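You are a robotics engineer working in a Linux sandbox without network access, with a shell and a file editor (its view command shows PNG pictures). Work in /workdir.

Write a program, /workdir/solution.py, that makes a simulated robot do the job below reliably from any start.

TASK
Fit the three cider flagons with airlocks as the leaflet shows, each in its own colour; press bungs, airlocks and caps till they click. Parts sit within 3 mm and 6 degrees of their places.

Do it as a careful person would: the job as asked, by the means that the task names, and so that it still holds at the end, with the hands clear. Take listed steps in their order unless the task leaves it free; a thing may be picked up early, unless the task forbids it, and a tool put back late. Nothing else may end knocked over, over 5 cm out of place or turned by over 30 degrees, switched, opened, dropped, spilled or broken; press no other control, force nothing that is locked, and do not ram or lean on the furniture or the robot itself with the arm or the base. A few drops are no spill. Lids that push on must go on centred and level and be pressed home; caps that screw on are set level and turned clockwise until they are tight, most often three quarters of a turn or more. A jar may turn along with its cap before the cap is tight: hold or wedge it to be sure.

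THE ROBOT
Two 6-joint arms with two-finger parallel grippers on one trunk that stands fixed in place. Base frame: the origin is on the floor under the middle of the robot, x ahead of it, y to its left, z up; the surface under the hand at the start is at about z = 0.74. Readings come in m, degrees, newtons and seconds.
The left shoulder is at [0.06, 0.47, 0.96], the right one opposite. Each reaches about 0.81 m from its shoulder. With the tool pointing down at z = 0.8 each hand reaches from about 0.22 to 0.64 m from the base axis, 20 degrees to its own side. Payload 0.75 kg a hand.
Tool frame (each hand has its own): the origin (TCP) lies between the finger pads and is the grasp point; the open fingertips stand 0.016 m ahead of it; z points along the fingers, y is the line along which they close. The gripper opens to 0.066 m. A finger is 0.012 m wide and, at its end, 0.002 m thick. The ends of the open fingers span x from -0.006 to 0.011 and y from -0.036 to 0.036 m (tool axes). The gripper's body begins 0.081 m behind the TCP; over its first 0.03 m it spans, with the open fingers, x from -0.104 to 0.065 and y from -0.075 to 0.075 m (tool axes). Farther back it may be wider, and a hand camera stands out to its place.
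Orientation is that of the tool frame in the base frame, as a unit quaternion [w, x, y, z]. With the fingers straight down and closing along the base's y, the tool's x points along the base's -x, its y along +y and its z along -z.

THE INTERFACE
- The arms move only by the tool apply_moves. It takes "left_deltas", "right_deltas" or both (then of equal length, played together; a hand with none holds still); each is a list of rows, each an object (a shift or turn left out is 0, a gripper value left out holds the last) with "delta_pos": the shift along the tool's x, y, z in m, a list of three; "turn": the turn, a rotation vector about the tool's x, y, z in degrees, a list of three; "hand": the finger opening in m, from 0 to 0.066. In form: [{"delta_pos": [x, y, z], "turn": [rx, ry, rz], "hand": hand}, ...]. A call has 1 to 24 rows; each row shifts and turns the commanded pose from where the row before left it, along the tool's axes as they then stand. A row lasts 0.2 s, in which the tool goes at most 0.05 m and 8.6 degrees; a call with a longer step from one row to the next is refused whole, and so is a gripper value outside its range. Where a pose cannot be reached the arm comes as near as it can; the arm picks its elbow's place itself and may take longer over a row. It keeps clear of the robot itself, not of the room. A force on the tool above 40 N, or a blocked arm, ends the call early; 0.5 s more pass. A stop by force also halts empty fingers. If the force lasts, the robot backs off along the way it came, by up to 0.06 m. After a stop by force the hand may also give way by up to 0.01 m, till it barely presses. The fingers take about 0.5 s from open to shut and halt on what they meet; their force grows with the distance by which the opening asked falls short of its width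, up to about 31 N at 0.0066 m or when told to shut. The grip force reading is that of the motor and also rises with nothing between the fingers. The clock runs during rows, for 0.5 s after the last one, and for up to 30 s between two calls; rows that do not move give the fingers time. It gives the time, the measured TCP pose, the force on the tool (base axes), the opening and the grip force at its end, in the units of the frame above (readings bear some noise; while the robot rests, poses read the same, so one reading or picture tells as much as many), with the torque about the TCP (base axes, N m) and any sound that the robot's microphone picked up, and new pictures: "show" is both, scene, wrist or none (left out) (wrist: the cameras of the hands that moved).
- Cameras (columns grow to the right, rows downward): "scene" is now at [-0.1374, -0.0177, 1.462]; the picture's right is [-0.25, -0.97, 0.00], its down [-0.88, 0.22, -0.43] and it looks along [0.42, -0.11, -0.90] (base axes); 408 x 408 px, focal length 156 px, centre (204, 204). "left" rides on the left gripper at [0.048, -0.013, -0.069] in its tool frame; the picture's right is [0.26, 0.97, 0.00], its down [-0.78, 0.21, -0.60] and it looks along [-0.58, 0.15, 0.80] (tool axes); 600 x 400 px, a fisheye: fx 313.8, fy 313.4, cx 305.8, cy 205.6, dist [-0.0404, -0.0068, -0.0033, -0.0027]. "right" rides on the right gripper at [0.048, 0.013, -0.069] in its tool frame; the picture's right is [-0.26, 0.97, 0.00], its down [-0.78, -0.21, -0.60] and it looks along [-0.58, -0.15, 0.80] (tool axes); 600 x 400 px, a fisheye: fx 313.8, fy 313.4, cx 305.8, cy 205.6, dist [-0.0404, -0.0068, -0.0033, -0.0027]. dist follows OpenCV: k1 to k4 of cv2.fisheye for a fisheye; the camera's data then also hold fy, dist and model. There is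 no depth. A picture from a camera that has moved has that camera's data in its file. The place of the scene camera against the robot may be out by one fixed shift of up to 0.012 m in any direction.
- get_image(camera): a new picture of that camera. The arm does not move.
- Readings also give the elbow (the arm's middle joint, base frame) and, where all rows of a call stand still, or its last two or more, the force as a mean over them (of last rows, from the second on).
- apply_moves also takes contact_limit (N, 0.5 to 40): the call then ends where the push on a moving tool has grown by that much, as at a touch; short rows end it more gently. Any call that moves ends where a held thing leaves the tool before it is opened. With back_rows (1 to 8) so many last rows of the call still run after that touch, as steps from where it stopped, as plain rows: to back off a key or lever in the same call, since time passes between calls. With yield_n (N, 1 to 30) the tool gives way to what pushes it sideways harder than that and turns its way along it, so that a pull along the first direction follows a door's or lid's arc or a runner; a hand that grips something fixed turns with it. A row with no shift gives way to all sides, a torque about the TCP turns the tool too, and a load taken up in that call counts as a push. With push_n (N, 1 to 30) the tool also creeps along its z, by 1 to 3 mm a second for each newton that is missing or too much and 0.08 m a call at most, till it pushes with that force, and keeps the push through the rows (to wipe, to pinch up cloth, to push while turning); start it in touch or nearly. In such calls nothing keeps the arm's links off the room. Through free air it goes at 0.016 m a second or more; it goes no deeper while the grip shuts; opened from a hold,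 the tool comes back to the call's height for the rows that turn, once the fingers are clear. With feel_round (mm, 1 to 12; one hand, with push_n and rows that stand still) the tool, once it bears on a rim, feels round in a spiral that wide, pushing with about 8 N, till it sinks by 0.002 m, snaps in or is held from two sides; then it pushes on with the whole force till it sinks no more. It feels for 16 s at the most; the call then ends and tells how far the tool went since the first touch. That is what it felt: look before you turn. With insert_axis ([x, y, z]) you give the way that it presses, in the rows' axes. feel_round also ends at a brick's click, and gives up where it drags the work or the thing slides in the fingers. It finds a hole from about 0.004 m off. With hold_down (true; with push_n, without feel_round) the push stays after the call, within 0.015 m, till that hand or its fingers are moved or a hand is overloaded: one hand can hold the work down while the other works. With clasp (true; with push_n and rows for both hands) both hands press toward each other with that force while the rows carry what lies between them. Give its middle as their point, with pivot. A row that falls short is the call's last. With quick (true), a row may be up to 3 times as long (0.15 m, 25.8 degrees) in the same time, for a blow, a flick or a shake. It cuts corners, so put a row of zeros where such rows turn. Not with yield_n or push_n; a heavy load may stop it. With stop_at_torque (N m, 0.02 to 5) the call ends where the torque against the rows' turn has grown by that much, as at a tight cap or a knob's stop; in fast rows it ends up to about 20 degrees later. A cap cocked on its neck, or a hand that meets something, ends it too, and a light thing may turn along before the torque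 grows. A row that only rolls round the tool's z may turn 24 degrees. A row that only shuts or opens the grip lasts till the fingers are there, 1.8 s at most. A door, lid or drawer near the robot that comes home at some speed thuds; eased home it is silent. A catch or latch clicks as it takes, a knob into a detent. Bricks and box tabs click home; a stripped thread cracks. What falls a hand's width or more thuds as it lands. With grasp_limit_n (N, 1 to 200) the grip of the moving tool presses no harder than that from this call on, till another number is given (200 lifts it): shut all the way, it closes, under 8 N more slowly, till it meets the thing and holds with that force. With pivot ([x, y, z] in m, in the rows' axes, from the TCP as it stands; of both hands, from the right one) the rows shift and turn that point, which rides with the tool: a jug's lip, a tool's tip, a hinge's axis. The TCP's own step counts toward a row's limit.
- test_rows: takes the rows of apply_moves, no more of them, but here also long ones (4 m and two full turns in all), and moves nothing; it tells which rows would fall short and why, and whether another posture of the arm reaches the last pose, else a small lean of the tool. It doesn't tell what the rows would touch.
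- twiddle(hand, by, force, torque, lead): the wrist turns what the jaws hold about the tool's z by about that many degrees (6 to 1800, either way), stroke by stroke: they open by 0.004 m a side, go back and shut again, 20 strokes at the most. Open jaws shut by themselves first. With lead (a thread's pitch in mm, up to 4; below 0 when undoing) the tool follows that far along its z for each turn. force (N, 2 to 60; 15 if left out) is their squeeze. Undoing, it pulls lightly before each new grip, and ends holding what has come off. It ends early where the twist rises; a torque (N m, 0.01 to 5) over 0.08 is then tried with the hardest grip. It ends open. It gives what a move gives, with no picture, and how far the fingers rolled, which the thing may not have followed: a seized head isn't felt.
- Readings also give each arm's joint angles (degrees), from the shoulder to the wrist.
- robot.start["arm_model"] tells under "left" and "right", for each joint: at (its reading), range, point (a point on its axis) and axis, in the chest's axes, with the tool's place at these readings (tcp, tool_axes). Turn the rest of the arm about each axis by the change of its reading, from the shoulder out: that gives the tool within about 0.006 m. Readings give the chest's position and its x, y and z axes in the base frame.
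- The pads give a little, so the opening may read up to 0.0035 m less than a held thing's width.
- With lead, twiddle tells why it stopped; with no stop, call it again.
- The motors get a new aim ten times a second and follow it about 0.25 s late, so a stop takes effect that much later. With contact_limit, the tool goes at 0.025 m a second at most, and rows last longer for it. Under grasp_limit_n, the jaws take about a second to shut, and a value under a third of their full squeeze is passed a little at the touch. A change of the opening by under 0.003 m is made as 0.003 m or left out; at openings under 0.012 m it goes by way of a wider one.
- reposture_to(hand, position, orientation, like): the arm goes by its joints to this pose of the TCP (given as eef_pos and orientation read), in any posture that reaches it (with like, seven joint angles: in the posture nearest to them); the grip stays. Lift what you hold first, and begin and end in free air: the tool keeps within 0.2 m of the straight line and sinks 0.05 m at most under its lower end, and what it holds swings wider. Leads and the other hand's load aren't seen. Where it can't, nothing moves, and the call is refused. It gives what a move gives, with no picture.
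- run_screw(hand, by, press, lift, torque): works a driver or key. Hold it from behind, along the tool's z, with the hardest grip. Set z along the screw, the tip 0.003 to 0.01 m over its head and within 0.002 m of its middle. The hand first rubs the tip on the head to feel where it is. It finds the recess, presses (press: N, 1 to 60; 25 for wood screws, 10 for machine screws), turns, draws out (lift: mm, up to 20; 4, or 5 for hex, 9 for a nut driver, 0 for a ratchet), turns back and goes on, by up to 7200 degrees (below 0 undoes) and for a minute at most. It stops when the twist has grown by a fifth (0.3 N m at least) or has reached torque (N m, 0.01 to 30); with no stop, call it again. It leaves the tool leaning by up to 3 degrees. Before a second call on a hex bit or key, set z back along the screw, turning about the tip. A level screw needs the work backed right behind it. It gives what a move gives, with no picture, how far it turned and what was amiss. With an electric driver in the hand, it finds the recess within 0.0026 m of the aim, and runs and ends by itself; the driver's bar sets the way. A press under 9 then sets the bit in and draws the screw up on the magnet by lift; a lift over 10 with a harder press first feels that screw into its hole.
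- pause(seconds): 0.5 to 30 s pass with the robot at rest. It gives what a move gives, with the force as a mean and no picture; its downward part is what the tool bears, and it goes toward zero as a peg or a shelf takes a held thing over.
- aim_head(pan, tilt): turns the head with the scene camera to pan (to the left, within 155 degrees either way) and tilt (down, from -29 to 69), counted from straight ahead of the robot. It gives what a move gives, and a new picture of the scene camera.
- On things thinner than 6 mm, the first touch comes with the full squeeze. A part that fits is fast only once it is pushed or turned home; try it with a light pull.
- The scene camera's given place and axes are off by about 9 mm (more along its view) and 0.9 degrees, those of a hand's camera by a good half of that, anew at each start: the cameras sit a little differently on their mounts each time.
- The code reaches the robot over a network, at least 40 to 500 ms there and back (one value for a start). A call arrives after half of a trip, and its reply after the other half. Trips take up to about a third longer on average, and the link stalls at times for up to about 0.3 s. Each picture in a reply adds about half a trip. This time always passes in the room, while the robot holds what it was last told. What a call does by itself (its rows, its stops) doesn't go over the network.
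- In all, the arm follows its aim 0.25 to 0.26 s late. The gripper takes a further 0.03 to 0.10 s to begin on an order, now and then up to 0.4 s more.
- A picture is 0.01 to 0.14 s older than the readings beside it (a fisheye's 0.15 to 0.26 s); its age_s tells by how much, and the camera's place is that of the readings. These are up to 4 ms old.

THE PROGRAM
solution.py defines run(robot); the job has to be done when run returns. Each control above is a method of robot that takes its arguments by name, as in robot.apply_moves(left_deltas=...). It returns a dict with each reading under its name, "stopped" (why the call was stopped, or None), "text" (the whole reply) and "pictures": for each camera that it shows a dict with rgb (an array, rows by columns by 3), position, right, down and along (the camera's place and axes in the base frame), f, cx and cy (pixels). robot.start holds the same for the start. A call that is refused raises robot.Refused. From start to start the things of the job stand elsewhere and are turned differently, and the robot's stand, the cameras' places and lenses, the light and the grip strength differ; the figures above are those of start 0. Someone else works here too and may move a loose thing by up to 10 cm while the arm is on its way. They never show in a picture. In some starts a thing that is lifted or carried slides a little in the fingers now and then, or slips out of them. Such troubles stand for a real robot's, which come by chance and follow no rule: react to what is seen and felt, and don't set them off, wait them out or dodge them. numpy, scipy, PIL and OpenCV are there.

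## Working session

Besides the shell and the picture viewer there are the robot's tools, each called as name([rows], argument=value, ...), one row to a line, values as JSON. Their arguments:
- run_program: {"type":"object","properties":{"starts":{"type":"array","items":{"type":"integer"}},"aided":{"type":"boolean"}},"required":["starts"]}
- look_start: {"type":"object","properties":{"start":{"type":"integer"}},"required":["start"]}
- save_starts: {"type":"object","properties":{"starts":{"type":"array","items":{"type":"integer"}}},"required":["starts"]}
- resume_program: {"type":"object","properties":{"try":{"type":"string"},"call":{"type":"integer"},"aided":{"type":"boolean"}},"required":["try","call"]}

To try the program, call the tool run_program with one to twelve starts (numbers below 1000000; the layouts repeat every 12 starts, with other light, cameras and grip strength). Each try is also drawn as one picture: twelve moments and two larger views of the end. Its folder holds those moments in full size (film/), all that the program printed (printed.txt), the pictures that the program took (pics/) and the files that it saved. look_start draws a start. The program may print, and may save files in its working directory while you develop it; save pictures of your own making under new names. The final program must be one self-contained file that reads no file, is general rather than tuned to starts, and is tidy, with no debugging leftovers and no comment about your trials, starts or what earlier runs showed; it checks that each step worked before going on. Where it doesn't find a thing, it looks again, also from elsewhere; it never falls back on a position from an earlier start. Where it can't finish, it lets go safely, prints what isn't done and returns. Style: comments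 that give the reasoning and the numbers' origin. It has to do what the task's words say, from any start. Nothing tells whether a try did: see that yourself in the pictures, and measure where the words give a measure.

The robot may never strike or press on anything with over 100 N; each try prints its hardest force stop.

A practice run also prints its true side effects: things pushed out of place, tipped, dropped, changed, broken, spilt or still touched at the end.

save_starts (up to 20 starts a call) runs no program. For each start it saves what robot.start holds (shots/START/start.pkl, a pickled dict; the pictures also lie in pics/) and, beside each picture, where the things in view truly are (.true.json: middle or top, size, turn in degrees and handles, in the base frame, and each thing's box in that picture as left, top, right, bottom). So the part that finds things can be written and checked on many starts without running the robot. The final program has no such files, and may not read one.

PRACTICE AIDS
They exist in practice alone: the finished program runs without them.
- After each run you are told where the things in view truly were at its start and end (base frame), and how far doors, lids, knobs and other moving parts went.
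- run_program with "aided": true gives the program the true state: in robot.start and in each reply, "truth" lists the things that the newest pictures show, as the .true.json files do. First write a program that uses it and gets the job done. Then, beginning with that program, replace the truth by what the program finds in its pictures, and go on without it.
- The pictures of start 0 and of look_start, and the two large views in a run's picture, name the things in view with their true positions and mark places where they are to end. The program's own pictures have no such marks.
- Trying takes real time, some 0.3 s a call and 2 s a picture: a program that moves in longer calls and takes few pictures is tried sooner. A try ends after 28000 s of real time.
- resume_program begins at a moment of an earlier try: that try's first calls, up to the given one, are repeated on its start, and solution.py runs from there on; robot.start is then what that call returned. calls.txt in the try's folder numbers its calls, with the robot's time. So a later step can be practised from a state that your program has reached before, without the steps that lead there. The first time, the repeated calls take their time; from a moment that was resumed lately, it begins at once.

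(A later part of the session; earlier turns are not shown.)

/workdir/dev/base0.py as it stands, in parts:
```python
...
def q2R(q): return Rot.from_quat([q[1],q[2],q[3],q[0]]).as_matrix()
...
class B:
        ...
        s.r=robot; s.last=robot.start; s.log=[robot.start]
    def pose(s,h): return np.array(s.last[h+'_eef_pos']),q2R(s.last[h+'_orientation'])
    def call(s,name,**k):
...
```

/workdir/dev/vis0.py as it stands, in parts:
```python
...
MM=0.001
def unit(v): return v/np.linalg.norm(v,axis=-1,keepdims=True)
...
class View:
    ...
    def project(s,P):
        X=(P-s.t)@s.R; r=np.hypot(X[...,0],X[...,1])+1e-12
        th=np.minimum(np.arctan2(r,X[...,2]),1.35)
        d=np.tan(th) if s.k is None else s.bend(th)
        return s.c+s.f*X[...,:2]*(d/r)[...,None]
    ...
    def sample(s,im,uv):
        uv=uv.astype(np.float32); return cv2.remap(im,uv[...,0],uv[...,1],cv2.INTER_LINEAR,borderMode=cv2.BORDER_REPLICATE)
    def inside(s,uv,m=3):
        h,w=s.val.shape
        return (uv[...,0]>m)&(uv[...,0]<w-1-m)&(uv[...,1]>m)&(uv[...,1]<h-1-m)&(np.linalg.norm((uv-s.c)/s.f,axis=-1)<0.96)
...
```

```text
truly, at the start (base frame, m): red neck ring middle [0.323, 0.224, 0.746], turned -134.0 degrees; float bell middle [0.487, -0.455, 0.761], turned 157.0 degrees; green neck ring middle [0.298, 0.382, 0.746], turned -79.0 degrees; float bell middle [0.551, -0.346, 0.761], turned 14.0 degrees; purple neck ring middle [0.572, 0.001, 0.746], turned -2.0 degrees; float bell middle [0.373, -0.29, 0.761], turned 46.0 degrees; red bung middle [0.667, 0.357, 0.753], turned 133.0 degrees; red airlock middle [0.574, -0.102, 0.757], turned 75.0 degrees; red dust cap middle [0.553, -0.228, 0.751], turned 126.0 degrees; green bung middle [0.569, 0.287, 0.753], turned 155.0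 degrees; green airlock middle [0.577, -0.433, 0.757], turned -64.0 degrees; green dust cap middle [0.675, -0.234, 0.751], turned 1.0 degrees; purple bung middle [0.558, 0.212, 0.753], turned -36.0 degrees; purple airlock middle [0.304, -0.254, 0.757], turned -177.0 degrees; purple dust cap middle [0.33, -0.094, 0.751], turned -157.0 degrees; flagon carrier middle [0.45, 0.0, 0.81], turned -90.0 degrees
truly, at the end (base frame, m): red neck ring middle [0.323, 0.224, 0.746], turned -134.0 degrees; float bell middle [0.487, -0.455, 0.761], turned 157.0 degrees; green neck ring middle [0.298, 0.382, 0.746], turned -79.0 degrees; float bell middle [0.551, -0.346, 0.761], turned 14.0 degrees; purple neck ring middle [0.572, 0.001, 0.746], turned -2.0 degrees; float bell middle [0.373, -0.29, 0.761], turned 46.0 degrees; red bung middle [0.667, 0.357, 0.753], turned 133.0 degrees; red airlock middle [0.574, -0.102, 0.757], turned 75.0 degrees; red dust cap middle [0.553, -0.228, 0.751], turned 126.0 degrees; green bung middle [0.569, 0.287, 0.753], turned 155.0 degrees; green airlock middle [0.577, -0.433, 0.757], turned -64.0 degrees; green dust cap middle [0.675, -0.234, 0.751], turned 1.0 degrees; purple bung middle [0.558, 0.212, 0.753], turned -36.0 degrees; purple airlock middle [0.304, -0.254, 0.757], turned -177.0 degrees; purple dust cap middle [0.33, -0.094, 0.751], turned -157.0 degrees
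-0.17, 0.0] [0.01, -0.01, -0.03] 
[-15.   2.  77.   0. 111.   0.] t 86.1 q-cmd [ 0.1   0.38  0.55 -0.    0.06 -0.  ] dp [-0.9  0.5 -4.3] [-6.85, 1.88, -5.6] [-0.09, -0.22, 0.03] 
[-53.   8.  69.  -4. 112. -21.] t 92.0 q-cmd [ 0.1   0.22  0.5   0.1  -0.17  0.23] dp [ 0.6  0.9 -3.7] [-6.9, 9.33, -8.09] [-0.14, -0.02, -0.03] 
[-45.  23.  55.  -0.  92.  -0.] t 94.5 q-cmd [-0.1   0.46  0.21 -0.1   0.73 -0.1 ] dp [-2.7  0.7 -5.4] [-10.45, 10.19, -6.41] [0.2, 0.23, 0.02] 
[-15.  23.  55.   0.  92.  -0.] t 97.8 q-cmd [-0.1   0.86  0.21 -0.1   0.03  0.  ] dp [ 0.4 -1.4 -8.4] [3.7, -1.01, 3.78] [0.15, 0.17, -0.02] 
[15. 23. 55.  0. 92. -0.] t 101.1 q-cmd [-0.2   1.06  0.81 -0.1  -0.27  0.  ] dp [  1.3  -1.4 -13.8] [10.66, 2.47, 6.17] [-0.11, 0.26, 0.0] 
[-15.  12.  67.   0.  91.  -0.] t 104.4 q-cmd [ 0.3   2.52  0.04 -0.1   0.45  0.1 ] dp [  4.3   0.7 -19.8] [14.9, -3.42, 5.83] [0.03, 0.28, -0.01] 
[-43.  29.  59.  -0.  82.   0.] t 107.6 q-cmd [ 0.21  0.09  1.1  -0.2   0.1   0.1 ] dp [-2.1  4.2 -6.9] [-10.8, 10.2, -3.68] [0.18, 0.18, -0.04] 
[-43.  20.  87.   0.  48.   0.] t 110.2 q-cmd [ 0.11  2.66 -0.26 -0.2   0.7   0.2 ] dp [ -1.3   2.3 -23.6] [10.51, -9.56, -0.74] [0.23, 0.18, -0.05] 
[-51.  16. 101.  48.  32. -68.] t 114.1 q-cmd [ 0.24  2.5  -0.2  -1.23  0.21  0.96] dp [  0.    2.4 -22.8] [8.25, -9.64, -2.32] [0.14, 0.11, 0.2] 
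[-43.  19.  85.  -0.  51. -55.] t 117.2 q-cmd [ 0.01  0.21  0.78 -0.3  -0.19  0.2 ] dp [-3.   1.3 -7. ] [-8.87, 7.99, -2.24] [-0.11, -0.22, 0.01] 
[-43.  19.  85.   0.  51.  55.] t 123.7 q-cmd [ 0.01  0.31  0.58 -0.2   0.21  0.2 ] dp [-2.7  2.3 -7.3] [-7.01, 6.21, -1.02] [0.14, 0.06, 0.0] 
[-43.  15.  85.   0.  50. 120.] t 127.3 q-cmd [ 0.11  2.55  0.38 -0.1   0.07  0.  ] dp [ -0.4   0.5 -26.3] [6.4, -6.47, -1.28] [0.14, 0.07, 0.05] 
[-35.  13.  91. -30.  44.  48.] t 131.4 q-cmd [-0.05  2.58  0.02  0.06  0.2   0.52] dp [ -0.1  -1.2 -24.4] [10.99, -8.2, 0.63] [0.18, 0.16, -0.17] 
[-15.  12.  67.   0.  91.  -0.] t 134.7 q-cmd [-0.1   2.22  0.94 -0.1  -0.15  0.2 ] dp [  2.3  -2.1 -22.8] [-0.12, -0.1, -5.46] [-0.16, -0.24, -0.01] 
[-15.  13.  62.   0.  95.  -0.] t 136.3 q-cmd [-0.1   1.18  0.82 -0.1  -0.11  0.2 ] dp [  1.2  -1.8 -13.9] [-6.9, 1.73, -7.19] [-0.11, -0.24, -0.02] 
[ 20.   2.  77.  -0. 111.   0.] t 139.5 q-cmd [-0.1   2.08  0.05  0.   -0.44 -0.  ] dp [  6.4   1.3 -12.7] [12.06, 3.76, 4.58] [0.04, -0.27, 0.0] 
.
.
.
.
.
.
.
.
.
.
.
.
.
.
.
.
.
.
.
.
.
.
.
.
.
.
.
.
.
.
.
.
.
.
.
.
.
.
.
.
.
.
.
.
.
.
.
.
.
.
.
.
.
.
.
.
.
.
.
.

start 11: the program ran to its end; ended at 152 s after 82 calls; force stops 0; side effects: none; picture: runs/008_start11/film.png
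truly, at the start (base frame, m): red neck ring middle [0.287, -0.126, 0.746], turned -15.0 degrees; float bell middle [0.392, -0.728, 0.761], turned -9.0 degrees; green neck ring middle [0.252, 0.121, 0.746], turned -87.0 degrees; float bell middle [0.293, -0.493, 0.761], turned 117.0 degrees; purple neck ring middle [0.581, 0.011, 0.746], turned 133.0 degrees; float bell middle [0.333, -0.615, 0.761], turned -2.0 degrees; red bung middle [0.549, 0.207, 0.753], turned -129.0 degrees; red airlock middle [0.55, -0.412, 0.757], turned -174.0 degrees; red dust cap middle [0.317, -0.763, 0.751], turned 18.0 degrees; green bung middle [0.563, -0.156, 0.753], turned 74.0 degrees; green airlock middle [0.52, -0.52, 0.757], turned -60.0 degrees; green dust cap middle [0.554, -0.615, 0.751], turned 141.0 degrees; purple bung middle [0.542, -0.243, 0.753], turned 58.0 degrees; purple airlock middle [0.29, -0.377, 0.757], turned 114.0 degrees; purple dust cap middle [0.511, -0.334, 0.751], turned 13.0 degrees; flagon carrier middle [0.4, -0.25, 0.81], turned -90.0 degrees
truly, at the end (base frame, m): red neck ring middle [0.287, -0.126, 0.746], turned -15.0 degrees; float bell middle [0.392, -0.728, 0.761], turned -9.0 degrees; green neck ring middle [0.252, 0.121, 0.746], turned -87.0 degrees; float bell middle [0.293, -0.493, 0.761], turned 117.0 degrees; purple neck ring middle [0.581, 0.011, 0.746], turned 133.0 degrees; float bell middle [0.333, -0.615, 0.761], turned -2.0 degrees; red bung middle [0.549, 0.207, 0.753], turned -129.0 degrees; red airlock middle [0.55, -0.412, 0.757], turned -174.0 degrees; red dust cap middle [0.317, -0.763, 0.751], turned 18.0 degrees; green bung middle [0.563, -0.156, 0.753], turned 74.0 degrees; green airlock middle [0.52, -0.52, 0.757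], turned -60.0 degrees; green dust cap middle [0.554, -0.615, 0.751], turned 141.0 degrees; purple bung middle [0.542, -0.243, 0.753], turned 58.0 degrees; purple airlock middle [0.29, -0.377, 0.757], turned 114.0 degrees; purple dust cap middle [0.511, -0.334, 0.751], turned 13.0 degrees; airlock stand middle [0.395, -0.57, 0.753], turned -90.0 degrees
 0.19, 0.06] 
[-15.  12.  67.   0.  91.  -0.] t 100.9 q-cmd [-0.2   2.02  0.74 -0.   -0.35 -0.2 ] dp [  2.9  -2.4 -20.4] [13.56, -3.14, 5.1] [0.02, 0.14, -0.02] 
[-61.  33.  51.  -0.  86.   0.] t 105.3 q-cmd [ 0.27 -0.06  1.03 -0.2   0.23  0.2 ] dp [-0.6  4.3 -5.7] [-7.11, 12.13, -3.62] [0.2, 0.1, 0.0] 
[-61.  45.  45.   0.  65.   0.] t 107.4 q-cmd [-0.03  0.3   0.77 -0.    0.03 -0.  ] dp [-1.5  2.5 -8.6] [-8.69, 15.95, -2.81] [-0.12, -0.06, 0.0] 
[-67.  52.  39.  28.  52. -41.] t 110.3 q-cmd [-0.16  0.32  1.08 -0.13  0.2  -0.13] dp [ -3.    2.5 -11.1] [-7.46, 18.16, -0.93] [0.16, 0.19, 0.09] 
[-61.  45.  41.  -0.  69. -55.] t 112.6 q-cmd [-0.13  3.44 -0.82  0.1   0.38  0.1 ] dp [ -0.4  -0.8 -33.7] [7.78, -14.17, -1.11] [-0.11, -0.14, -0.02] 
[-61.  45.  41.   0.  69.  55.] t 119.3 q-cmd [-0.03  2.54  1.18  0.1  -0.52 -0.4 ] dp [ -1.6   1.8 -34.7] [6.94, -11.76, -1.11] [-0.2, -0.02, 0.02] 
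[-61.  40.  43.   0.  66. 120.] t 123.0 q-cmd [ 0.07  2.92  0.44 -0.1   0.05 -0.1 ] dp [  0.   -0.5 -34.7] [9.19, -16.82, 1.6] [0.19, 0.01, 0.05] 
[-55.  46.  37. -22.  63.  35.] t 127.7 q-cmd [-0.25  0.28  1.09  0.46 -0.05  0.03] dp [ -2.6   1.2 -11.2] [-6.02, 8.58, -0.56] [0.23, 0.05, -0.13] 
[-15.  12.  67.   0.  91.  -0.] t 132.8 q-cmd [-0.2   2.12  0.34 -0.   -0.35  0.1 ] dp [  4.1  -2.6 -18.5] [13.69, -3.76, 4.48] [-0.13, -0.19, -0.03] 
[-61.  -8. 105.  -0.  58.  -0.] t 136.7 q-cmd [-0.22  1.53  0.56  0.2  -0.09 -0.4 ] dp [ -0.9  -0.2 -14.2] [5.65, -8.92, 2.95] [0.17, 0.16, 0.01] 
[-61.  -3. 119.   0.  39.  -0.] t 138.6 q-cmd [-0.42  0.07  0.39  0.3  -0.26 -0.8 ] dp [-2.6  0.2 -2.6] [1.08, -0.9, 4.15] [0.19, 0.14, 0.01] 
[-61.   9. 127.   0.  19.  -0.] t 140.6 q-cmd [-0.32  0.08 -0.05  0.5   0.07 -0.7 ] dp [-1.5 -0.  -0.6] [0.44, -1.4, 4.36] [0.19, 0.12, -0.02] 
[-61.  -3. 119.   0.  39.  -0.] t 142.7 q-cmd [-0.22  2.07  0.59  0.4  -0.06 -0.6 ] dp [ -2.8   2.7 -17.2] [-0.23, -0.94, -6.3] [-0.14, -0.13, -0.01] 
[-61.  -8. 105.  -0.  58.  -0.] t 144.5 q-cmd [-0.02  2.13  1.06  0.2  -0.69 -0.2 ] dp [  0.5  -0.6 -20.7] [-0.17, -1.13, -5.71] [-0.15, -0.13, 0.01] 
[-15.  13.  62.   0.  95.  -0.] t 148.3 q-cmd [-0.3   0.28  0.62 -0.   -0.01 -0.2 ] dp [-1.5 -2.4 -5.6] [-11.98, 3.15, -7.68] [-0.08, -0.21, 0.0] 
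[ 20.   2.  77.  -0. 111.   0.] t 151.5 q-cmd [ 0.1   2.08 -0.35  0.   -0.04 -0.1 ] dp [  5.7   2.4 -10.9] [11.05, 4.0, 4.87] [0.13, -0.2, 0.01] 
.
.
.
.
.
.
.
.
.
.
.
.
.
.
.
.
.
.
.
.
.
.
.
.
.
.
.
.
.
.
.
.
.
.
.
.
.
.
.
.
.
.
.
.
.
.
.
.
.
.
.
.
.
.
.
.
.
.
.
.
```

```bash
cd /workdir; ls runs; du -sh runs; df -h . | tail -1
```

```text
002_start0
003_start0
004_start0
005_start0
006_start0
007_start12
008_start0
008_start1
008_start10
008_start11
008_start2
008_start3
008_start4
008_start5
008_start6
008_start7
008_start8
008_start9
560M	runs
/dev/vda        252G  2.0G   80G   3% /
```

```bash
cd /workdir; cat > dev/data.py <<'E'
import pickle,numpy as np
def load(path):
    L=pickle.load(open(path,'rb')); out=[]; last=L[0]; T={}
    for i,r in enumerate(L):
        if 'clock' in r: last=r
        for t in r.get('truth',[]): T[t['name']+(str(np.round(t['centre'],2)) if 'bell' in t['name'] else '')]=t
        for h,pic in (r.get('pictures') or {}).items():
            if h!='scene': out.append(dict(h=h,pic=pic,r={k:v for k,v in last.items() if k not in('pictures','text','truth')},truth=r.get('truth'),i=i))
    return out,list(T.values())
if __name__=='__main__':
    D={s:load(f'runs/008_start{s}/log.pkl') for s in range(12)}
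    pickle.dump({s:D[s][1] for s in D},open('dev/layouts.pkl','wb'))
    for s in D:
        print(s,len(D[s][0]),len(D[s][1]),[ (t['centre'][:2],t['yaw']) for t in D[s][1] if t['name'].split()[-1] not in('ring','bung','cap','bell','airlock','carrier')])
        pickle.dump(D[s],open(f'dev/d{s}.pkl','wb'))
E
python3 dev/data.py; rm runs/008_start*/log.pkl
python3 - <<'E'
import pickle,cv2,numpy as np
ims=[]
for s in range(12):
    D,T=pickle.load(open(f'dev/d{s}.pkl','rb'))
    for h in('right','left'):
        k=[d for d in D if d['h']==h and d['i']>0][1]
        if s<8: ims.append(cv2.resize(k['pic']['rgb'][...,::-1],None,fx=.75,fy=.75,interpolation=cv2.INTER_AREA))
cv2.imwrite('v/a.png',np.vstack([np.hstack(ims[i:i+4]) for i in range(0,16,4)]))
E
```

```text
0 31 17 [([0.395, -0.62], -90.0)]
1 32 17 [([0.417, -0.529], -98.0)]
2 34 19 [([0.445, -0.42], -90.0), ([0.82, -0.74], -90.0), ([0.792, -0.066], -88.0)]
3 31 18 [([0.495, -0.27], -90.0), ([0.87, -0.59], -90.0)]
4 32 17 [([0.495, -0.37], -90.0)]
5 33 18 [([0.445, -0.42], -90.0), ([0.82, -0.74], -90.0)]
6 33 19 [([0.445, -0.32], -90.0), ([0.82, -0.64], -90.0), ([0.726, -0.02], -85.0)]
7 31 18 [([0.495, -0.27], -90.0), ([0.87, -0.59], -90.0)]
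8 33 19 [([0.445, -0.57], -90.0), ([0.783, -0.192], -82.0), ([0.82, -0.89], -90.0)]
9 33 18 [([0.495, -0.47], -90.0), ([0.792, -0.081], -86.0)]
10 32 19 [([0.445, -0.32], -90.0), ([0.82, -0.64], -90.0), ([0.778, 0.087], -99.0)]
11 32 18 [([0.395, -0.57], -90.0), ([0.716, -0.319], -92.0)]
```

View /workdir/v/a.png

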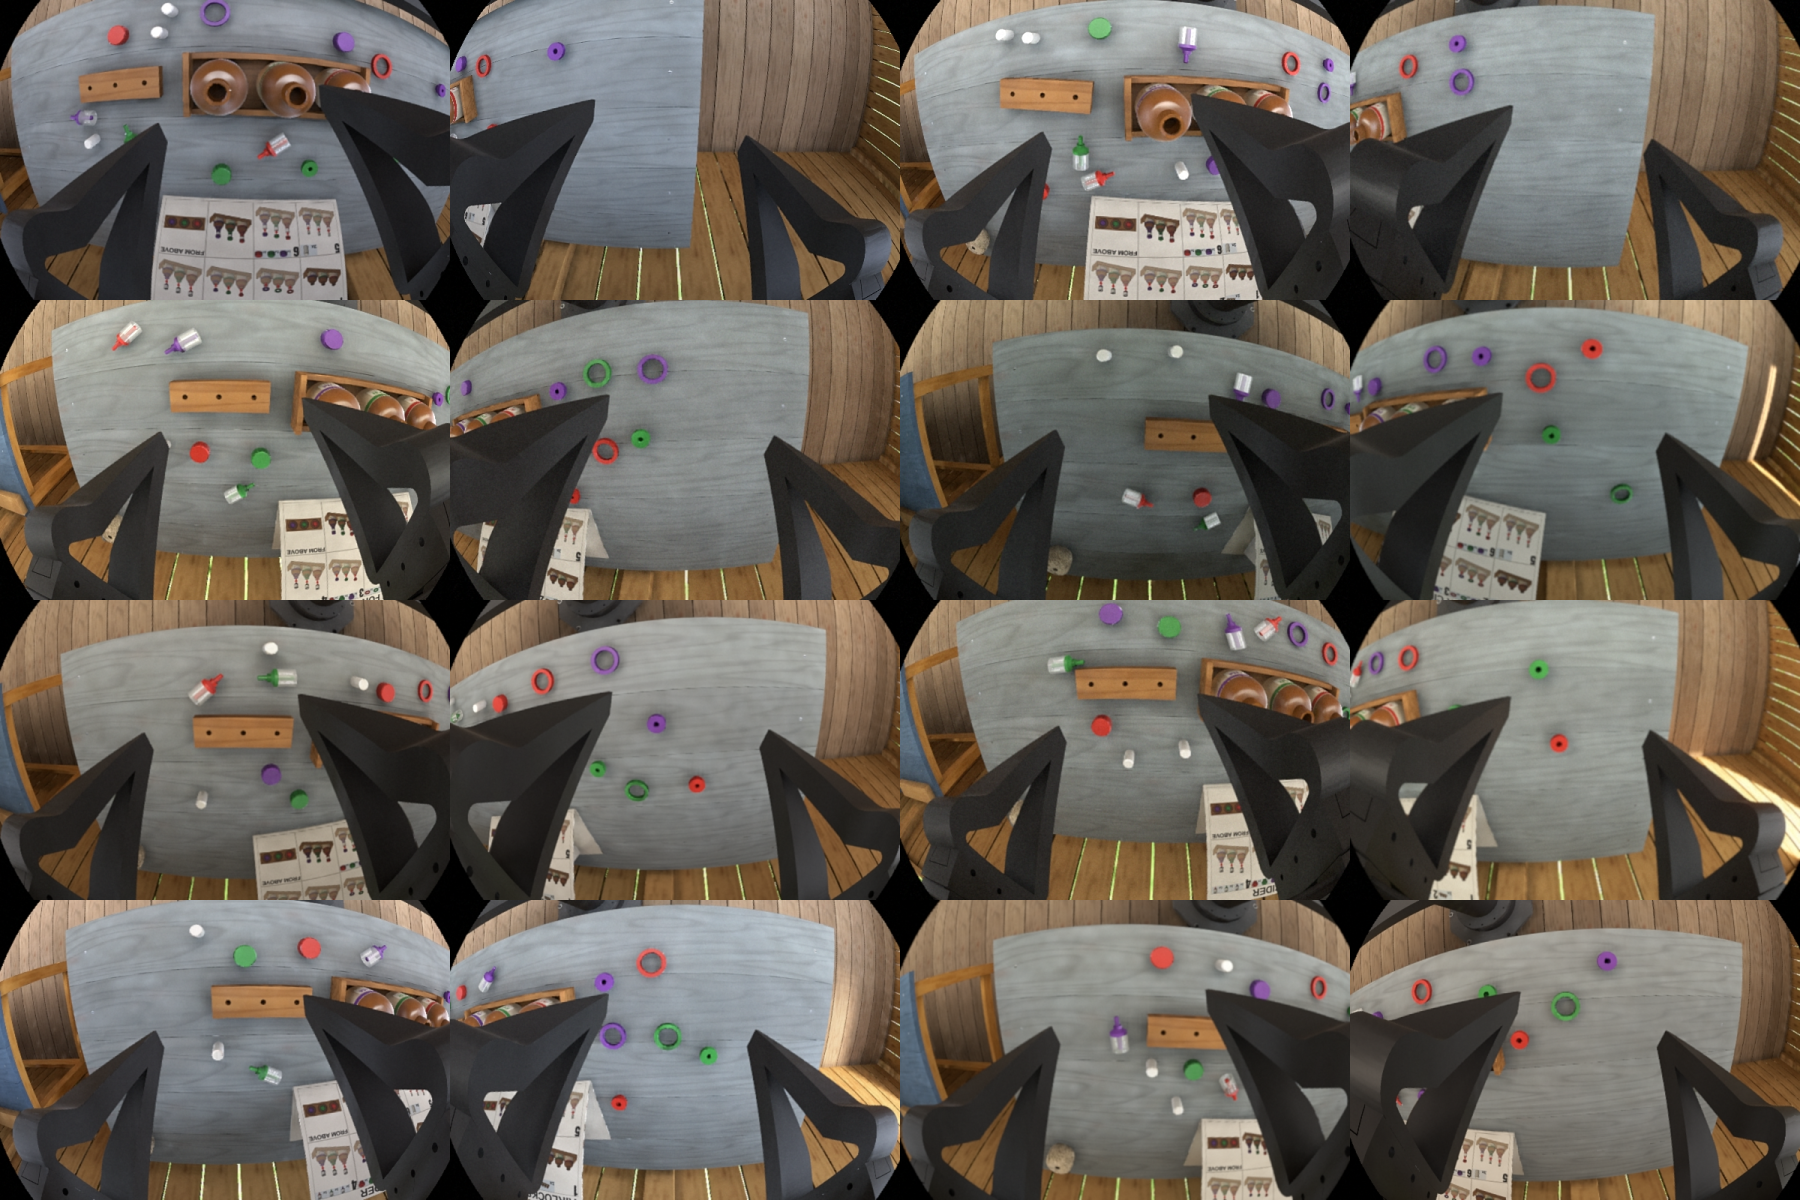

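```bash
cd /workdir; cat > dev/t3.py <<'E'
import sys,pickle; sys.path.insert(0,'dev')
from vis0 import *
from base0 import q2R
from scipy.optimize import least_squares
np.set_printoptions(precision=2,suppress=True,linewidth=170)
cams=[]
for s in range(12):
    D,T=pickle.load(open(f'dev/d{s}.pkl','rb'))
    for h in('right','left'):
        ds=[d for d in D if d['h']==h and d['i']>0][:7]
        d=ds[0]; v=View(d['pic']); R=q2R(d['r'][h+'_orientation']); p=np.array(d['r'][h+'_eef_pos'])
        t0=R.T@(v.t-p); R0=R.T@v.R
        if s==0: print(h,t0*1000,R0.round(4).tolist(),v.f,v.c,v.k)
        vs=[(View(d['pic']),d['r'][h+'_width']) for d in ds]
        mx=np.max([v.val for v,w in vs if w>0.06],0)
        thr=0.6*np.median(mx[20:120,150:450])
        dark=cv2.morphologyEx((mx<thr).astype(np.uint8),cv2.MORPH_OPEN,np.ones((3,3)))
        tips=[]
        for x0,x1 in ((150,305),(305,460)):
            ys,xs=np.nonzero(dark[90:260,x0:x1]); y=ys.min(); tips.append((xs[ys<=y+1].mean()+x0,y+90))
        cams.append(dict(s=s,h=h,t0=t0,R0=R0,vs=vs,tips=np.array(tips)))
def pose(c,x,v):
    v.t=c['t0']+x[:3]*MM; v.R=Rot.from_rotvec(np.radians(x[3:])).as_matrix()@c['R0']
for c in cams:
    v=c['vs'][0][0]
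    def f(x):
        pose(c,np.r_[x,0,0,0],v); return np.r_[(v.project(np.array([[6,-34,16],[6,34,16]])*MM)-c['tips']).ravel(),x/10]
    c['x']=np.r_[least_squares(f,np.zeros(3)).x,0,0,0]
g=np.array([-6,-24,6,2,22,22,16.,16.,0,0])
def edges(g,w,sg,camy):
    xb,xb2,xa,ya,xa2,ya2,zb,za,yb,yb2=g
    B=np.array([xb,yb,zb]);B2=np.array([xb2,yb2,-30]);A=np.array([xa,0,za]);A1=np.array([xa,ya,za]);A2=np.array([xa2,ya2,-15])
    out=[]
    sees=camy*sg<w/2-0.004
    for a,b,n,lo,hi,ins in ((B,B2,24,.08,1,A2),(A,B,5,.25,.8,A2),(A1,A2,20,.12,.9,B2)):
        if not sees and a is not A1: continue
        u=np.linspace(lo,hi,n)[:,None]; P=a+u*(b-a); out.append(np.c_[P,np.tile(b-a,(n,1)),ins-P])
    o=np.concatenate(out)*MM*np.tile([1,sg,1],3); o[:,1]+=sg*w/2
    return o
def meas(c,reach):
    ob=[]
    for v,w in c['vs']:
        pose(c,c['x'],v)
        for sg in(-1,1):
            o=edges(g,w,sg,v.t[1]); uv=v.project(o[:,:3]); t=unit(v.project(o[:,:3]+1e-3*o[:,3:6])-uv); n=np.c_[t[:,1],-t[:,0]]
            n*=-np.sign(((v.project(o[:,:3]+1e-3*o[:,6:])-uv)*n).sum(1))[:,None]
            ks=np.arange(-reach-1,reach+1.01,.5); val=v.sample(v.smooth.max(2),uv[:,None]+ks[None,:,None]*n[:,None])
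            gr=(val[:,2:]-val[:,:-2]); sc=gr/(val[:,:-2]+.05); j=np.clip(sc.argmax(1),1,len(ks)-4); i=np.arange(len(uv))
            j=np.clip(j+(gr[i,j+1]>gr[i,j]),1,len(ks)-4)
            l,m,r=gr[i,j-1],gr[i,j],gr[i,j+1]; off=ks[j+1]+np.clip(.25*(l-r)/np.minimum(l-2*m+r,-1e-6),-.5,.5)
            ob.append((v,w,sg,v.t[1],uv+n*off[:,None],n,(m>0.03)&v.inside(uv)))
    c['ob']=ob
def res(c,x,g):
    out=[]
    for v,w,sg,cy,q,n,ok in c['ob']:
        pose(c,x,v); out.append(((v.project(edges(g,w,sg,cy)[:,:3])-q)*n).sum(1)[ok])
    return np.concatenate(out)
for reach in (30,20,12,8,4,3,3):
    A=np.zeros((10+6*24,)*2); b=np.zeros(len(A)); rs=[]
    for k,c in enumerate(cams):
        meas(c,reach); r=res(c,c['x'],g); J=np.zeros((len(r),len(A)))
        for i in range(10): J[:,i]=(res(c,c['x'],g+np.eye(10)[i]*.01)-r)/.01
        for i in range(6): J[:,10+6*k+i]=(res(c,c['x']+np.eye(6)[i]*.01,g)-r)/.01
        w=1/(1+(r/(reach/3))**2)*0.3; A+=J.T@(J*w[:,None]); b-=J.T@(w*r); rs.append(r)
    pr=np.r_[np.array([.01,20,3,2,20,20,.01,1,.01,.3])**-2,np.tile(np.array([4,4,4,.5,.5,.5])**-2.,24)]
    x0=np.r_[g-[-6,-24,6,2,22,22,16.,16.,0,0],np.concatenate([c['x'] for c in cams])]
    dx=np.linalg.solve(A+np.diag(pr),b-pr*x0); g=g+dx[:10]
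    for k,c in enumerate(cams): c['x']=c['x']+dx[10+6*k:16+6*k]
    print(reach,g,np.median(np.abs(np.concatenate(rs))))
X=np.array([c['x'] for c in cams]); print(X); print(X.mean(0),X.std(0))
pickle.dump({(c['s'],c['h']):(c['t0']+c['x'][:3]*MM,Rot.from_rotvec(np.radians(c['x'][3:])).as_matrix()@c['R0']) for c in cams},open('dev/mounts.pkl','wb'))
ims=[]
for c in cams[:3]:
  for k in (1,2):
    v,w=c['vs'][k]; pose(c,c['x'],v); im=cv2.resize((v.rgb[100:400,140:470,::-1]**.6*255).astype(np.uint8),None,fx=1.8,fy=1.8,interpolation=cv2.INTER_CUBIC)
    for sg in(-1,1):
        for u in v.project(edges(g,w,sg,v.t[1])[:,:3]): cv2.circle(im,tuple(((u-[140,100]+.5)*1.8).astype(int)),1,(0,255,255),-1)
    ims.append(im)
cv2.imwrite('v/a.png',np.vstack([np.hstack(ims[0::2]),np.hstack(ims[1::2])]))
E
time python3 dev/t3.py
```

```text
right [ 47.76  12.66 -68.89] [[-0.2544, -0.7769, -0.5759], [0.9671, -0.2033, -0.1529], [0.0017, -0.5958, 0.8031]] [313.8 313.4] [305.8 205.6] [-0.04 -0.01 -0.   -0.  ]
left [ 47.8  -12.94 -68.69] [[0.2563, -0.7774, -0.5745], [0.9666, 0.2059, 0.1526], [-0.0003, -0.5944, 0.8042]] [313.8 313.4] [305.8 205.6] [-0.04 -0.01 -0.   -0.  ]
30 [ -6.   -31.68  -1.44   8.28  12.26 -20.19  16.    16.3    0.02   5.06] 12.000000000000004
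20 [ -6.   -21.61   0.4   -0.8   11.75 -15.61  16.    15.23   0.01   1.65] 9.249457202851772
12 [ -6.   -18.88   1.64   2.05  14.47 -15.03  16.    17.1   -0.     1.18] 8.098288282752051
8 [ -6.   -20.13   2.81   0.91  15.99 -15.42  16.    16.87  -0.     1.91] 2.8117890208959424
4 [ -6.   -19.24   3.5    0.41  16.25 -15.78  16.    16.47  -0.     1.57] 0.950585611164561
3 [ -6.   -18.46   3.88   0.24  16.4  -15.88  16.    16.21  -0.     1.2 ] 0.49999999999998523
3 [ -6.   -17.96   4.05   0.13  16.58 -15.92  16.    16.14  -0.     0.95] 0.41456988453864496
[[ -4.95  -2.9   -0.48   0.23  -0.76   0.7 ]
 [  7.89   4.4   -3.17   0.89   0.24  -1.14]
 [ -3.42   1.32  -3.79  -1.38   0.58  -2.08]
 [  6.37  -2.08  -8.46  -0.37   0.28   1.94]
 [  7.18   0.8  -15.18  -0.2   -0.22   0.72]
 [ -6.27  -6.48   7.64  -0.71  -0.82  -0.71]
 [ -1.29  -1.3   -2.04  -0.21  -0.17   0.54]
 [ -3.34   4.12   4.5    1.5    0.05   2.91]
 [ -5.26   4.97  -1.56  -0.11  -0.     1.29]
 [ -5.26  -4.76   2.24  -0.76  -0.53   0.79]
 [  1.31   0.9   -8.46   0.21  -0.79   0.22]
 [  2.79  -1.42  -8.85  -0.69  -0.18   1.02]
 [  3.66  -1.89 -10.9   -0.38  -0.16   0.36]
 [  3.68  -1.69  -5.11   0.56   0.03  -0.97]
 [ -2.42  -0.04  -2.89   0.32   0.06  -1.98]
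 [ -3.25  -5.1    0.95  -0.64  -1.12  -0.1 ]
 [-13.24  -2.87   9.1    0.54   0.27   0.22]
 [  1.25   0.68  -5.    -0.25  -0.39   0.02]
 [-11.39  -3.08   2.86  -0.68   0.66  -0.76]
 [ -6.72   2.82  -1.22  -1.6   -0.68   0.47]
 [  9.45   3.18 -15.34   0.71  -0.41  -1.96]
 [  0.87  -1.1   -5.15   0.04   0.99   0.56]
 [ -2.1    0.58  -2.3   -1.37   1.3   -2.44]
 [  3.14   1.97  -0.08  -0.76   0.21  -0.02]]
[-0.89 -0.37 -3.03 -0.21 -0.06 -0.02] [5.73 3.   6.07 0.74 0.58 1.27]
real	0m45.315s
user	0m50.540s
sys	0m2.919s
```

View /workdir/v/a.png

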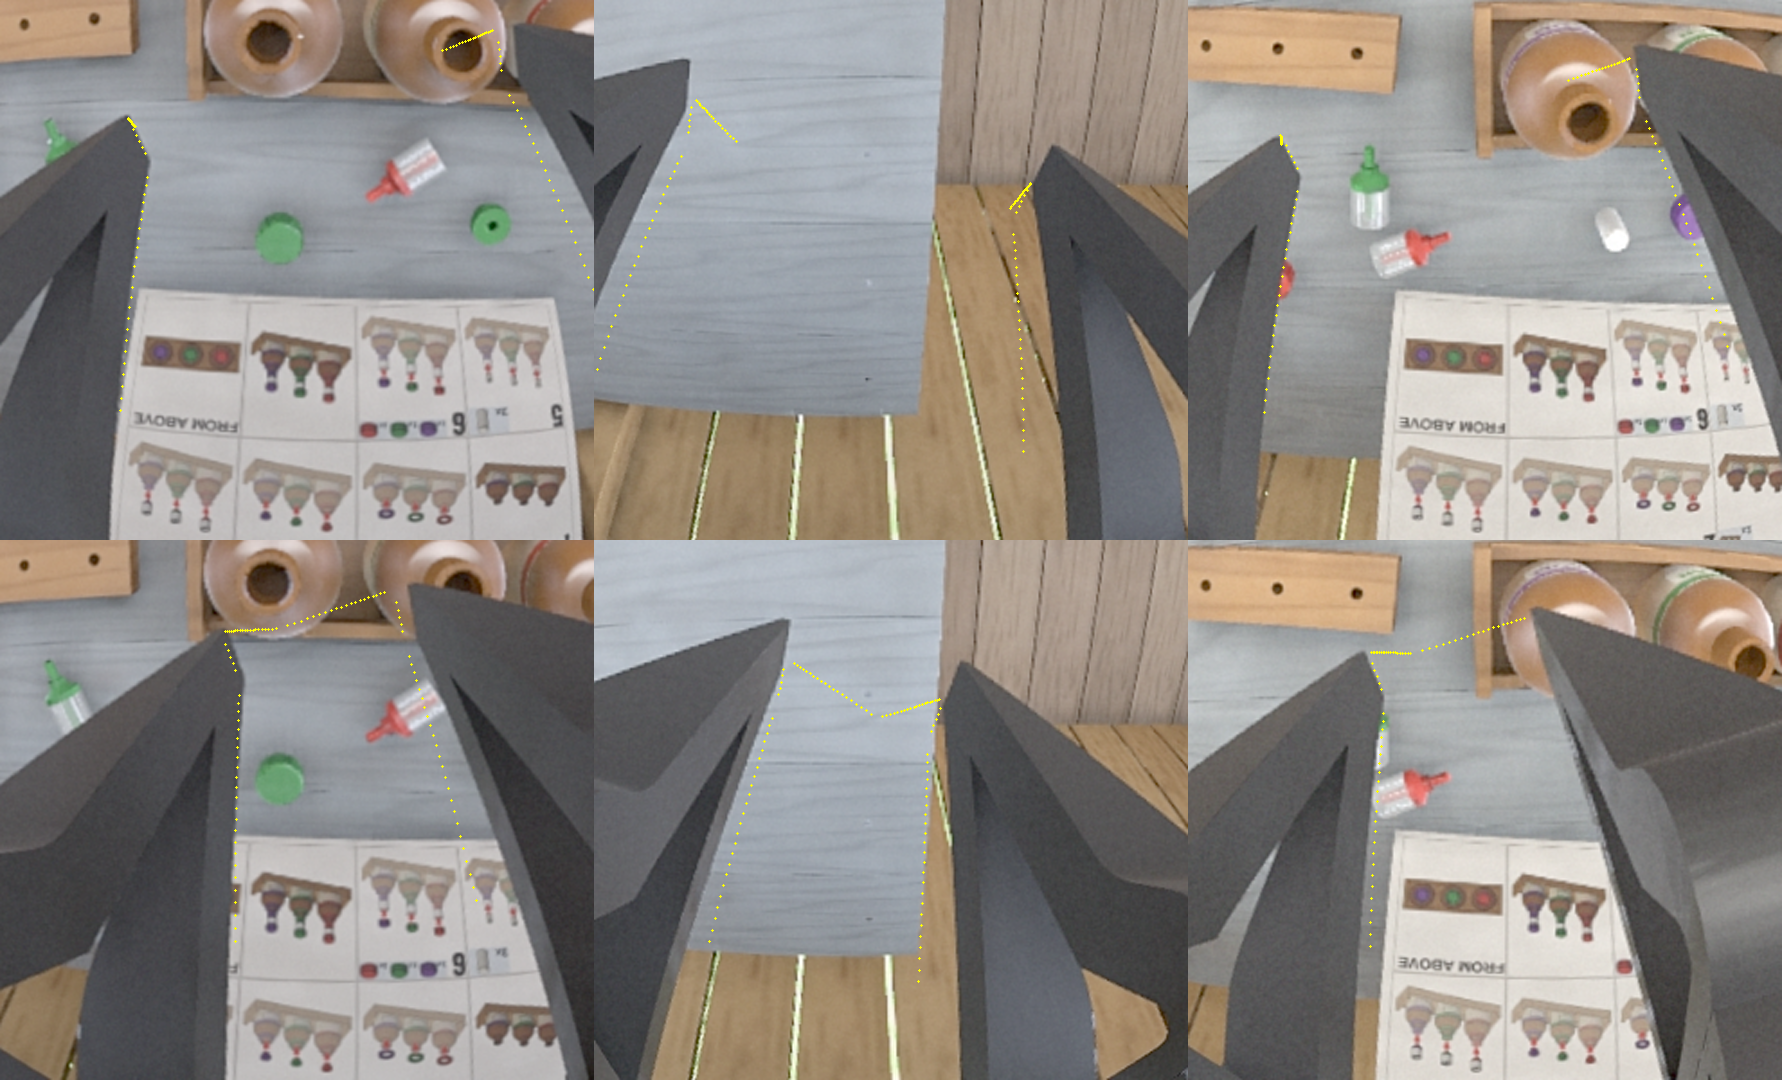

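```bash
cd /workdir; python3 - <<'E'
s=open('dev/t3.py').read()
s=s.replace("(A1,A2,20,.12,.9,B2)","(A2,A1,20,.0,.88,B2)").replace("a is not A1","a is not A2")
s=s.replace("n*=-np.sign(((v.project(o[:,:3]+1e-3*o[:,6:])-uv)*n).sum(1))[:,None]","n*=-sg")
s=s.replace("g=np.array([-6,-24,6,2,22,22,16.,16.,0,0])","g=np.array([-6,-18,6,2,16,20,16.,16.,0,0])").replace("g-[-6,-24,6,2,22,22,16.,16.,0,0]","g-[-6,-18,6,2,16,20,16.,16.,0,0]")
s=s.replace("[.01,20,3,2,20,20,.01,1,.01,.3]","[.01,10,.5,.5,5,10,.01,.2,.01,.1]").replace("[:7]","[:5]")
open('dev/t3.py','w').write(s)
E
time python3 dev/t3.py
```

```text
right [ 47.76  12.66 -68.89] [[-0.2544, -0.7769, -0.5759], [0.9671, -0.2033, -0.1529], [0.0017, -0.5958, 0.8031]] [313.8 313.4] [305.8 205.6] [-0.04 -0.01 -0.   -0.  ]
left [ 47.8  -12.94 -68.69] [[0.2563, -0.7774, -0.5745], [0.9666, 0.2059, 0.1526], [-0.0003, -0.5944, 0.8042]] [313.8 313.4] [305.8 205.6] [-0.04 -0.01 -0.   -0.  ]
30 [ -6.   -21.53   2.95   0.65  10.03   7.67  16.    15.98   0.02   3.01] 7.182733535766596
20 [ -6.   -20.3    3.84   1.16  10.69  11.74  16.    15.6    0.02   3.35] 2.0607153102755476
12 [ -6.   -19.68   4.03   1.45  10.59  13.53  16.    15.57   0.02   3.16] 0.4454010576009837
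8 [ -6.   -19.25   4.01   1.64  10.6   13.78  16.    15.66   0.01   2.95] 0.2124981582164861
4 [ -6.   -18.38   4.03   1.55  10.71  13.44  16.    15.71   0.01   2.48] 0.17650988698005537
3 [ -6.   -17.54   4.05   1.51  10.85  13.08  16.    15.79   0.01   2.02] 0.20239720493555466
3 [ -6.   -17.19   4.06   1.49  10.91  12.91  16.    15.85   0.01   1.82] 0.20701884478332386
[[ -6.67  -6.87   2.28  -0.7   -0.8   -0.03]
 [ -0.25   4.98  -1.28   0.36  -0.12  -0.03]
 [ -3.53   2.81  -2.55  -1.35  -0.46  -0.2 ]
 [  3.52  -1.36  -7.5    0.62   0.12   0.05]
 [  1.4   -2.18  -8.34  -0.85   0.18  -0.24]
 [ -6.79  -1.76   6.47   1.37   0.01   0.52]
 [ -2.99  -2.65  -1.28  -0.23  -0.04  -0.53]
 [ -6.35   1.     5.62   0.65  -0.36   0.21]
 [ -4.33  -0.     0.25  -1.49  -0.28  -0.45]
 [ -6.77  -0.94   1.45   1.13  -0.03   0.93]
 [  0.04  -1.33 -10.58  -0.71  -0.22  -0.73]
 [  0.79   1.45  -9.49   1.03   0.1    0.37]
 [ -1.68  -2.48  -4.51  -1.15   0.05  -0.33]
 [ -2.03  -0.36  -4.53   0.69  -0.03   0.11]
 [ -5.39  -2.1   -0.91  -0.83  -0.05  -0.48]
 [ -3.22  -3.15  -4.97   1.71  -0.01  -0.15]
 [ -9.18  -1.16   1.29  -0.79  -0.49   0.19]
 [ -2.04   3.58  -4.25   0.74  -0.53   0.64]
 [-11.13  -3.54   3.53  -1.18  -0.46   0.17]
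 [ -7.61   5.34  -3.33   0.16  -0.37   0.19]
 [  5.68  -0.25 -15.16  -1.17  -0.04  -0.89]
 [ -0.91   2.37  -0.23   0.73   0.31   0.48]
 [ -2.3    1.42   1.18  -0.98  -0.32  -0.81]
 [ -2.22   4.54  -2.42   0.94   0.68   0.32]]
[-3.08 -0.11 -2.47 -0.05 -0.13 -0.03] [3.89 2.93 5.08 0.97 0.31 0.46]
real	0m25.781s
user	0m40.885s
sys	0m1.665s
```

View /workdir/v/a.png

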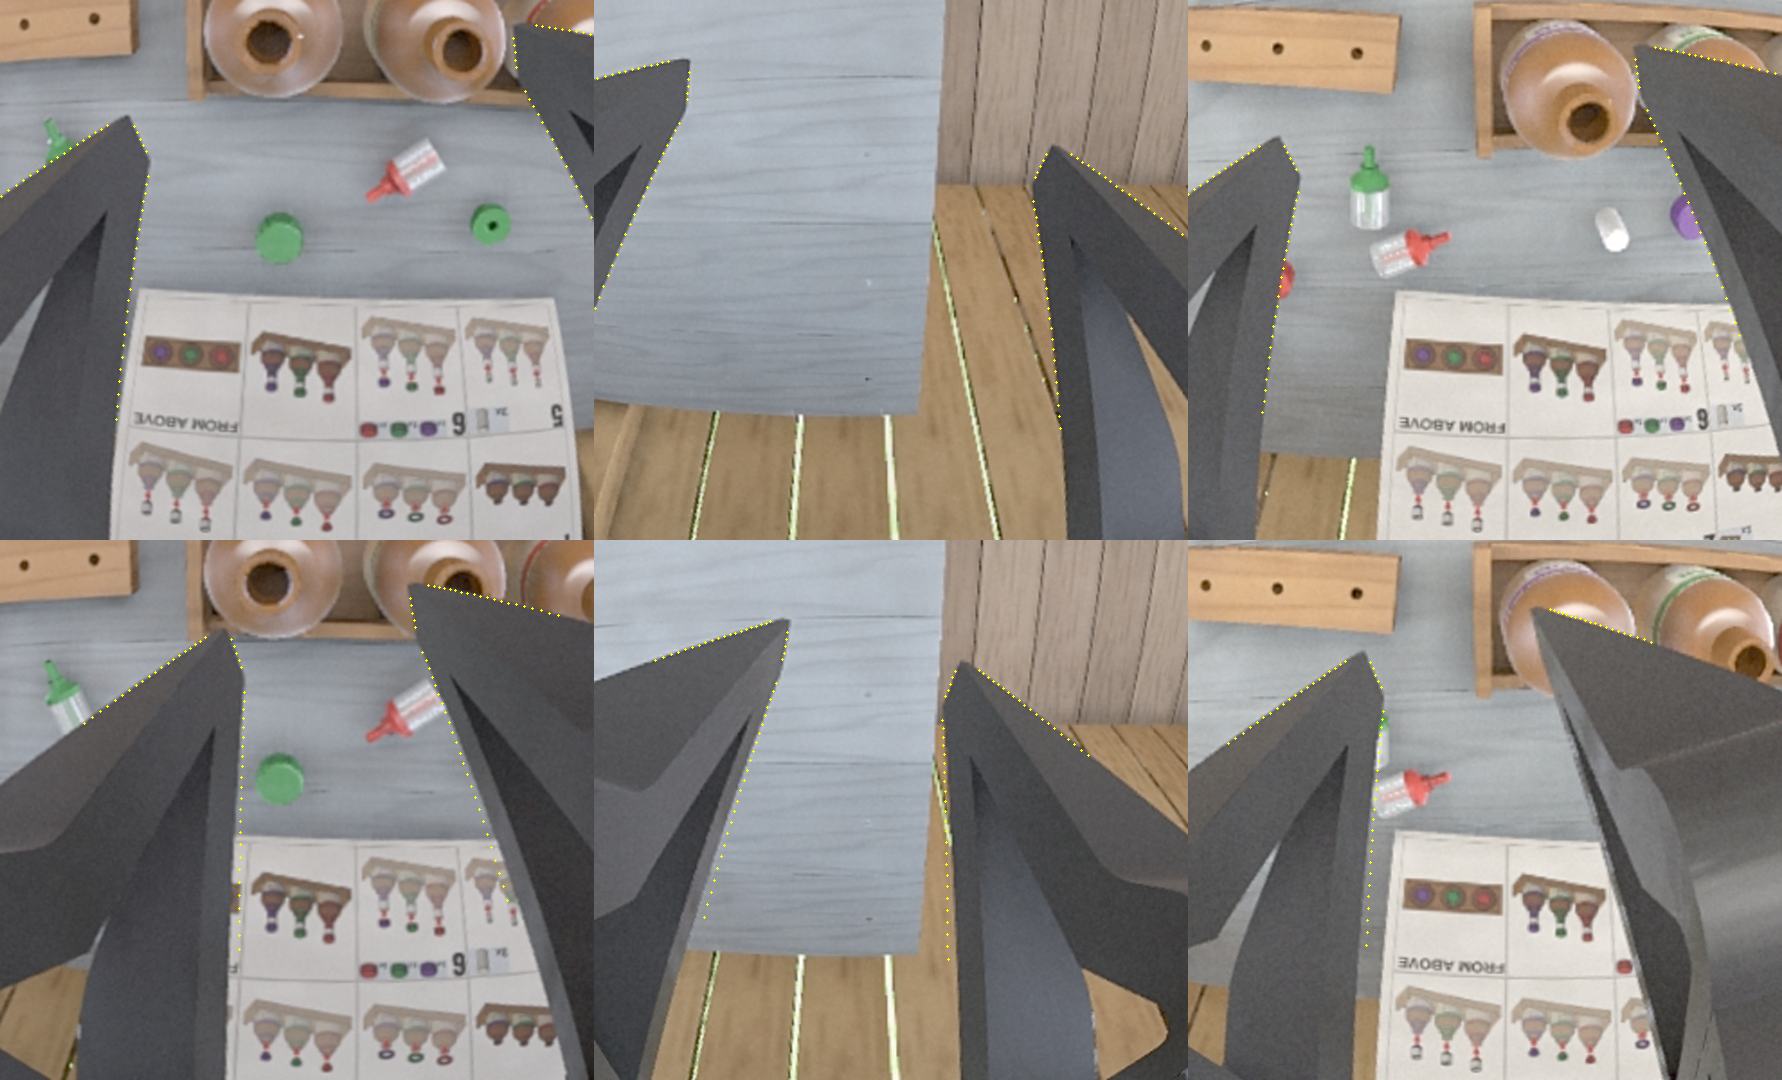

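```bash
cd /workdir; python3 - <<'E'
s=open('dev/t3.py').read()
s=s.replace("[-6,-18,6,2,16,20,16.,16.,0,0]","[-2.5,-15,7.5,1.5,14.5,14,16.,16.,0,3]")
s=s.replace("[.01,10,.5,.5,5,10,.01,.2,.01,.1]","[.01,10,1,1,5,10,.01,.2,1,3]").replace("[:5]","[1:4]").replace("for k in (1,2):","for k in (0,1):")
s=s.replace("mx=np.max([v.val for v,w in vs if w>0.06],0)","mx=np.max([View(d['pic']).val for d in D if d['h']==h and d['r'][h+'_width']>0.06][:7],0)").replace("[6,-34,16],[6,34,16]","[7.5,-34,16],[7.5,34,16]")
s=s.replace("(30,20,12,8,4,3,3)","(20,20,12,12,12,8,8,8,6,4,3,3)").replace("[4,4,4,.5,.5,.5]","[4,4,4,.35,.35,.35]")
open('dev/t3.py','w').write(s)
E
time python3 dev/t3.py | tail -32
```

```text
8 [ -2.5  -19.6    7.36   1.99  13.53  15.52  16.    16.03  -0.01   4.8 ] 0.2091996073722886
8 [ -2.5  -19.34   7.34   1.94  13.52  15.47  16.    16.05  -0.04   4.65] 0.16303774714470612
8 [ -2.5  -19.34   7.37   1.94  13.55  15.48  16.    16.03  -0.01   4.67] 0.15149392187594451
6 [ -2.5  -19.2    7.32   1.9   13.51  15.45  16.    16.06  -0.06   4.56] 0.1512193977832903
4 [ -2.5  -19.12   7.32   1.91  13.52  15.41  16.    16.06  -0.06   4.52] 0.1350369304418536
3 [ -2.5  -19.11   7.32   1.91  13.51  15.44  16.    16.07  -0.07   4.52] 0.13182955980300148
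3 [ -2.5  -19.13   7.3    1.92  13.5   15.44  16.    16.07  -0.07   4.52] 0.12821179628371393
[[ -3.74  -6.1    2.05  -0.05  -0.47   0.17]
 [  3.11   3.63  -0.77  -0.38  -0.08  -0.32]
 [ -0.48   5.41  -2.13  -0.08  -0.17   0.32]
 [  7.39  -2.8   -6.9   -0.3    0.04  -0.34]
 [  4.72   0.18  -7.95   0.02   0.13   0.07]
 [ -4.17  -4.23   7.53   0.12   0.14   0.02]
 [  0.08  -0.81  -0.81   0.54  -0.04  -0.11]
 [ -3.3   -0.62   5.86  -0.29  -0.09  -0.21]
 [ -1.02   2.17   0.74  -0.3   -0.11   0.13]
 [ -3.67  -3.14   2.15  -0.1    0.2    0.27]
 [  3.43   0.54 -10.14   0.23  -0.2   -0.34]
 [  4.16  -0.27  -9.06   0.06  -0.05  -0.05]
 [  1.71  -0.45  -3.86  -0.23   0.06   0.09]
 [  0.47  -2.13  -4.33  -0.29   0.1   -0.2 ]
 [ -2.59   0.1   -0.45   0.21   0.15  -0.09]
 [ -0.99  -5.95  -4.22   0.44   0.11  -0.72]
 [ -8.01  -3.75   9.22   0.13  -0.12  -0.57]
 [  1.49   1.56  -3.66  -0.17  -0.31   0.14]
 [ -8.06  -2.65   3.63  -0.43  -0.     0.49]
 [ -4.89   4.34  -3.55  -0.47  -0.04   0.05]
 [  9.2    2.05 -14.5   -0.14  -0.11  -0.4 ]
 [  2.36   0.54   0.73  -0.21   0.23   0.06]
 [  0.42   4.15   1.53   0.25  -0.21  -0.22]
 [  0.86   2.92  -2.28   0.2    0.57  -0.  ]]
[-0.06 -0.22 -1.72 -0.05 -0.01 -0.07] [4.23 3.12 5.5  0.27 0.2  0.28]
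real	0m40.884s
user	0m52.824s
sys	0m1.627s
```

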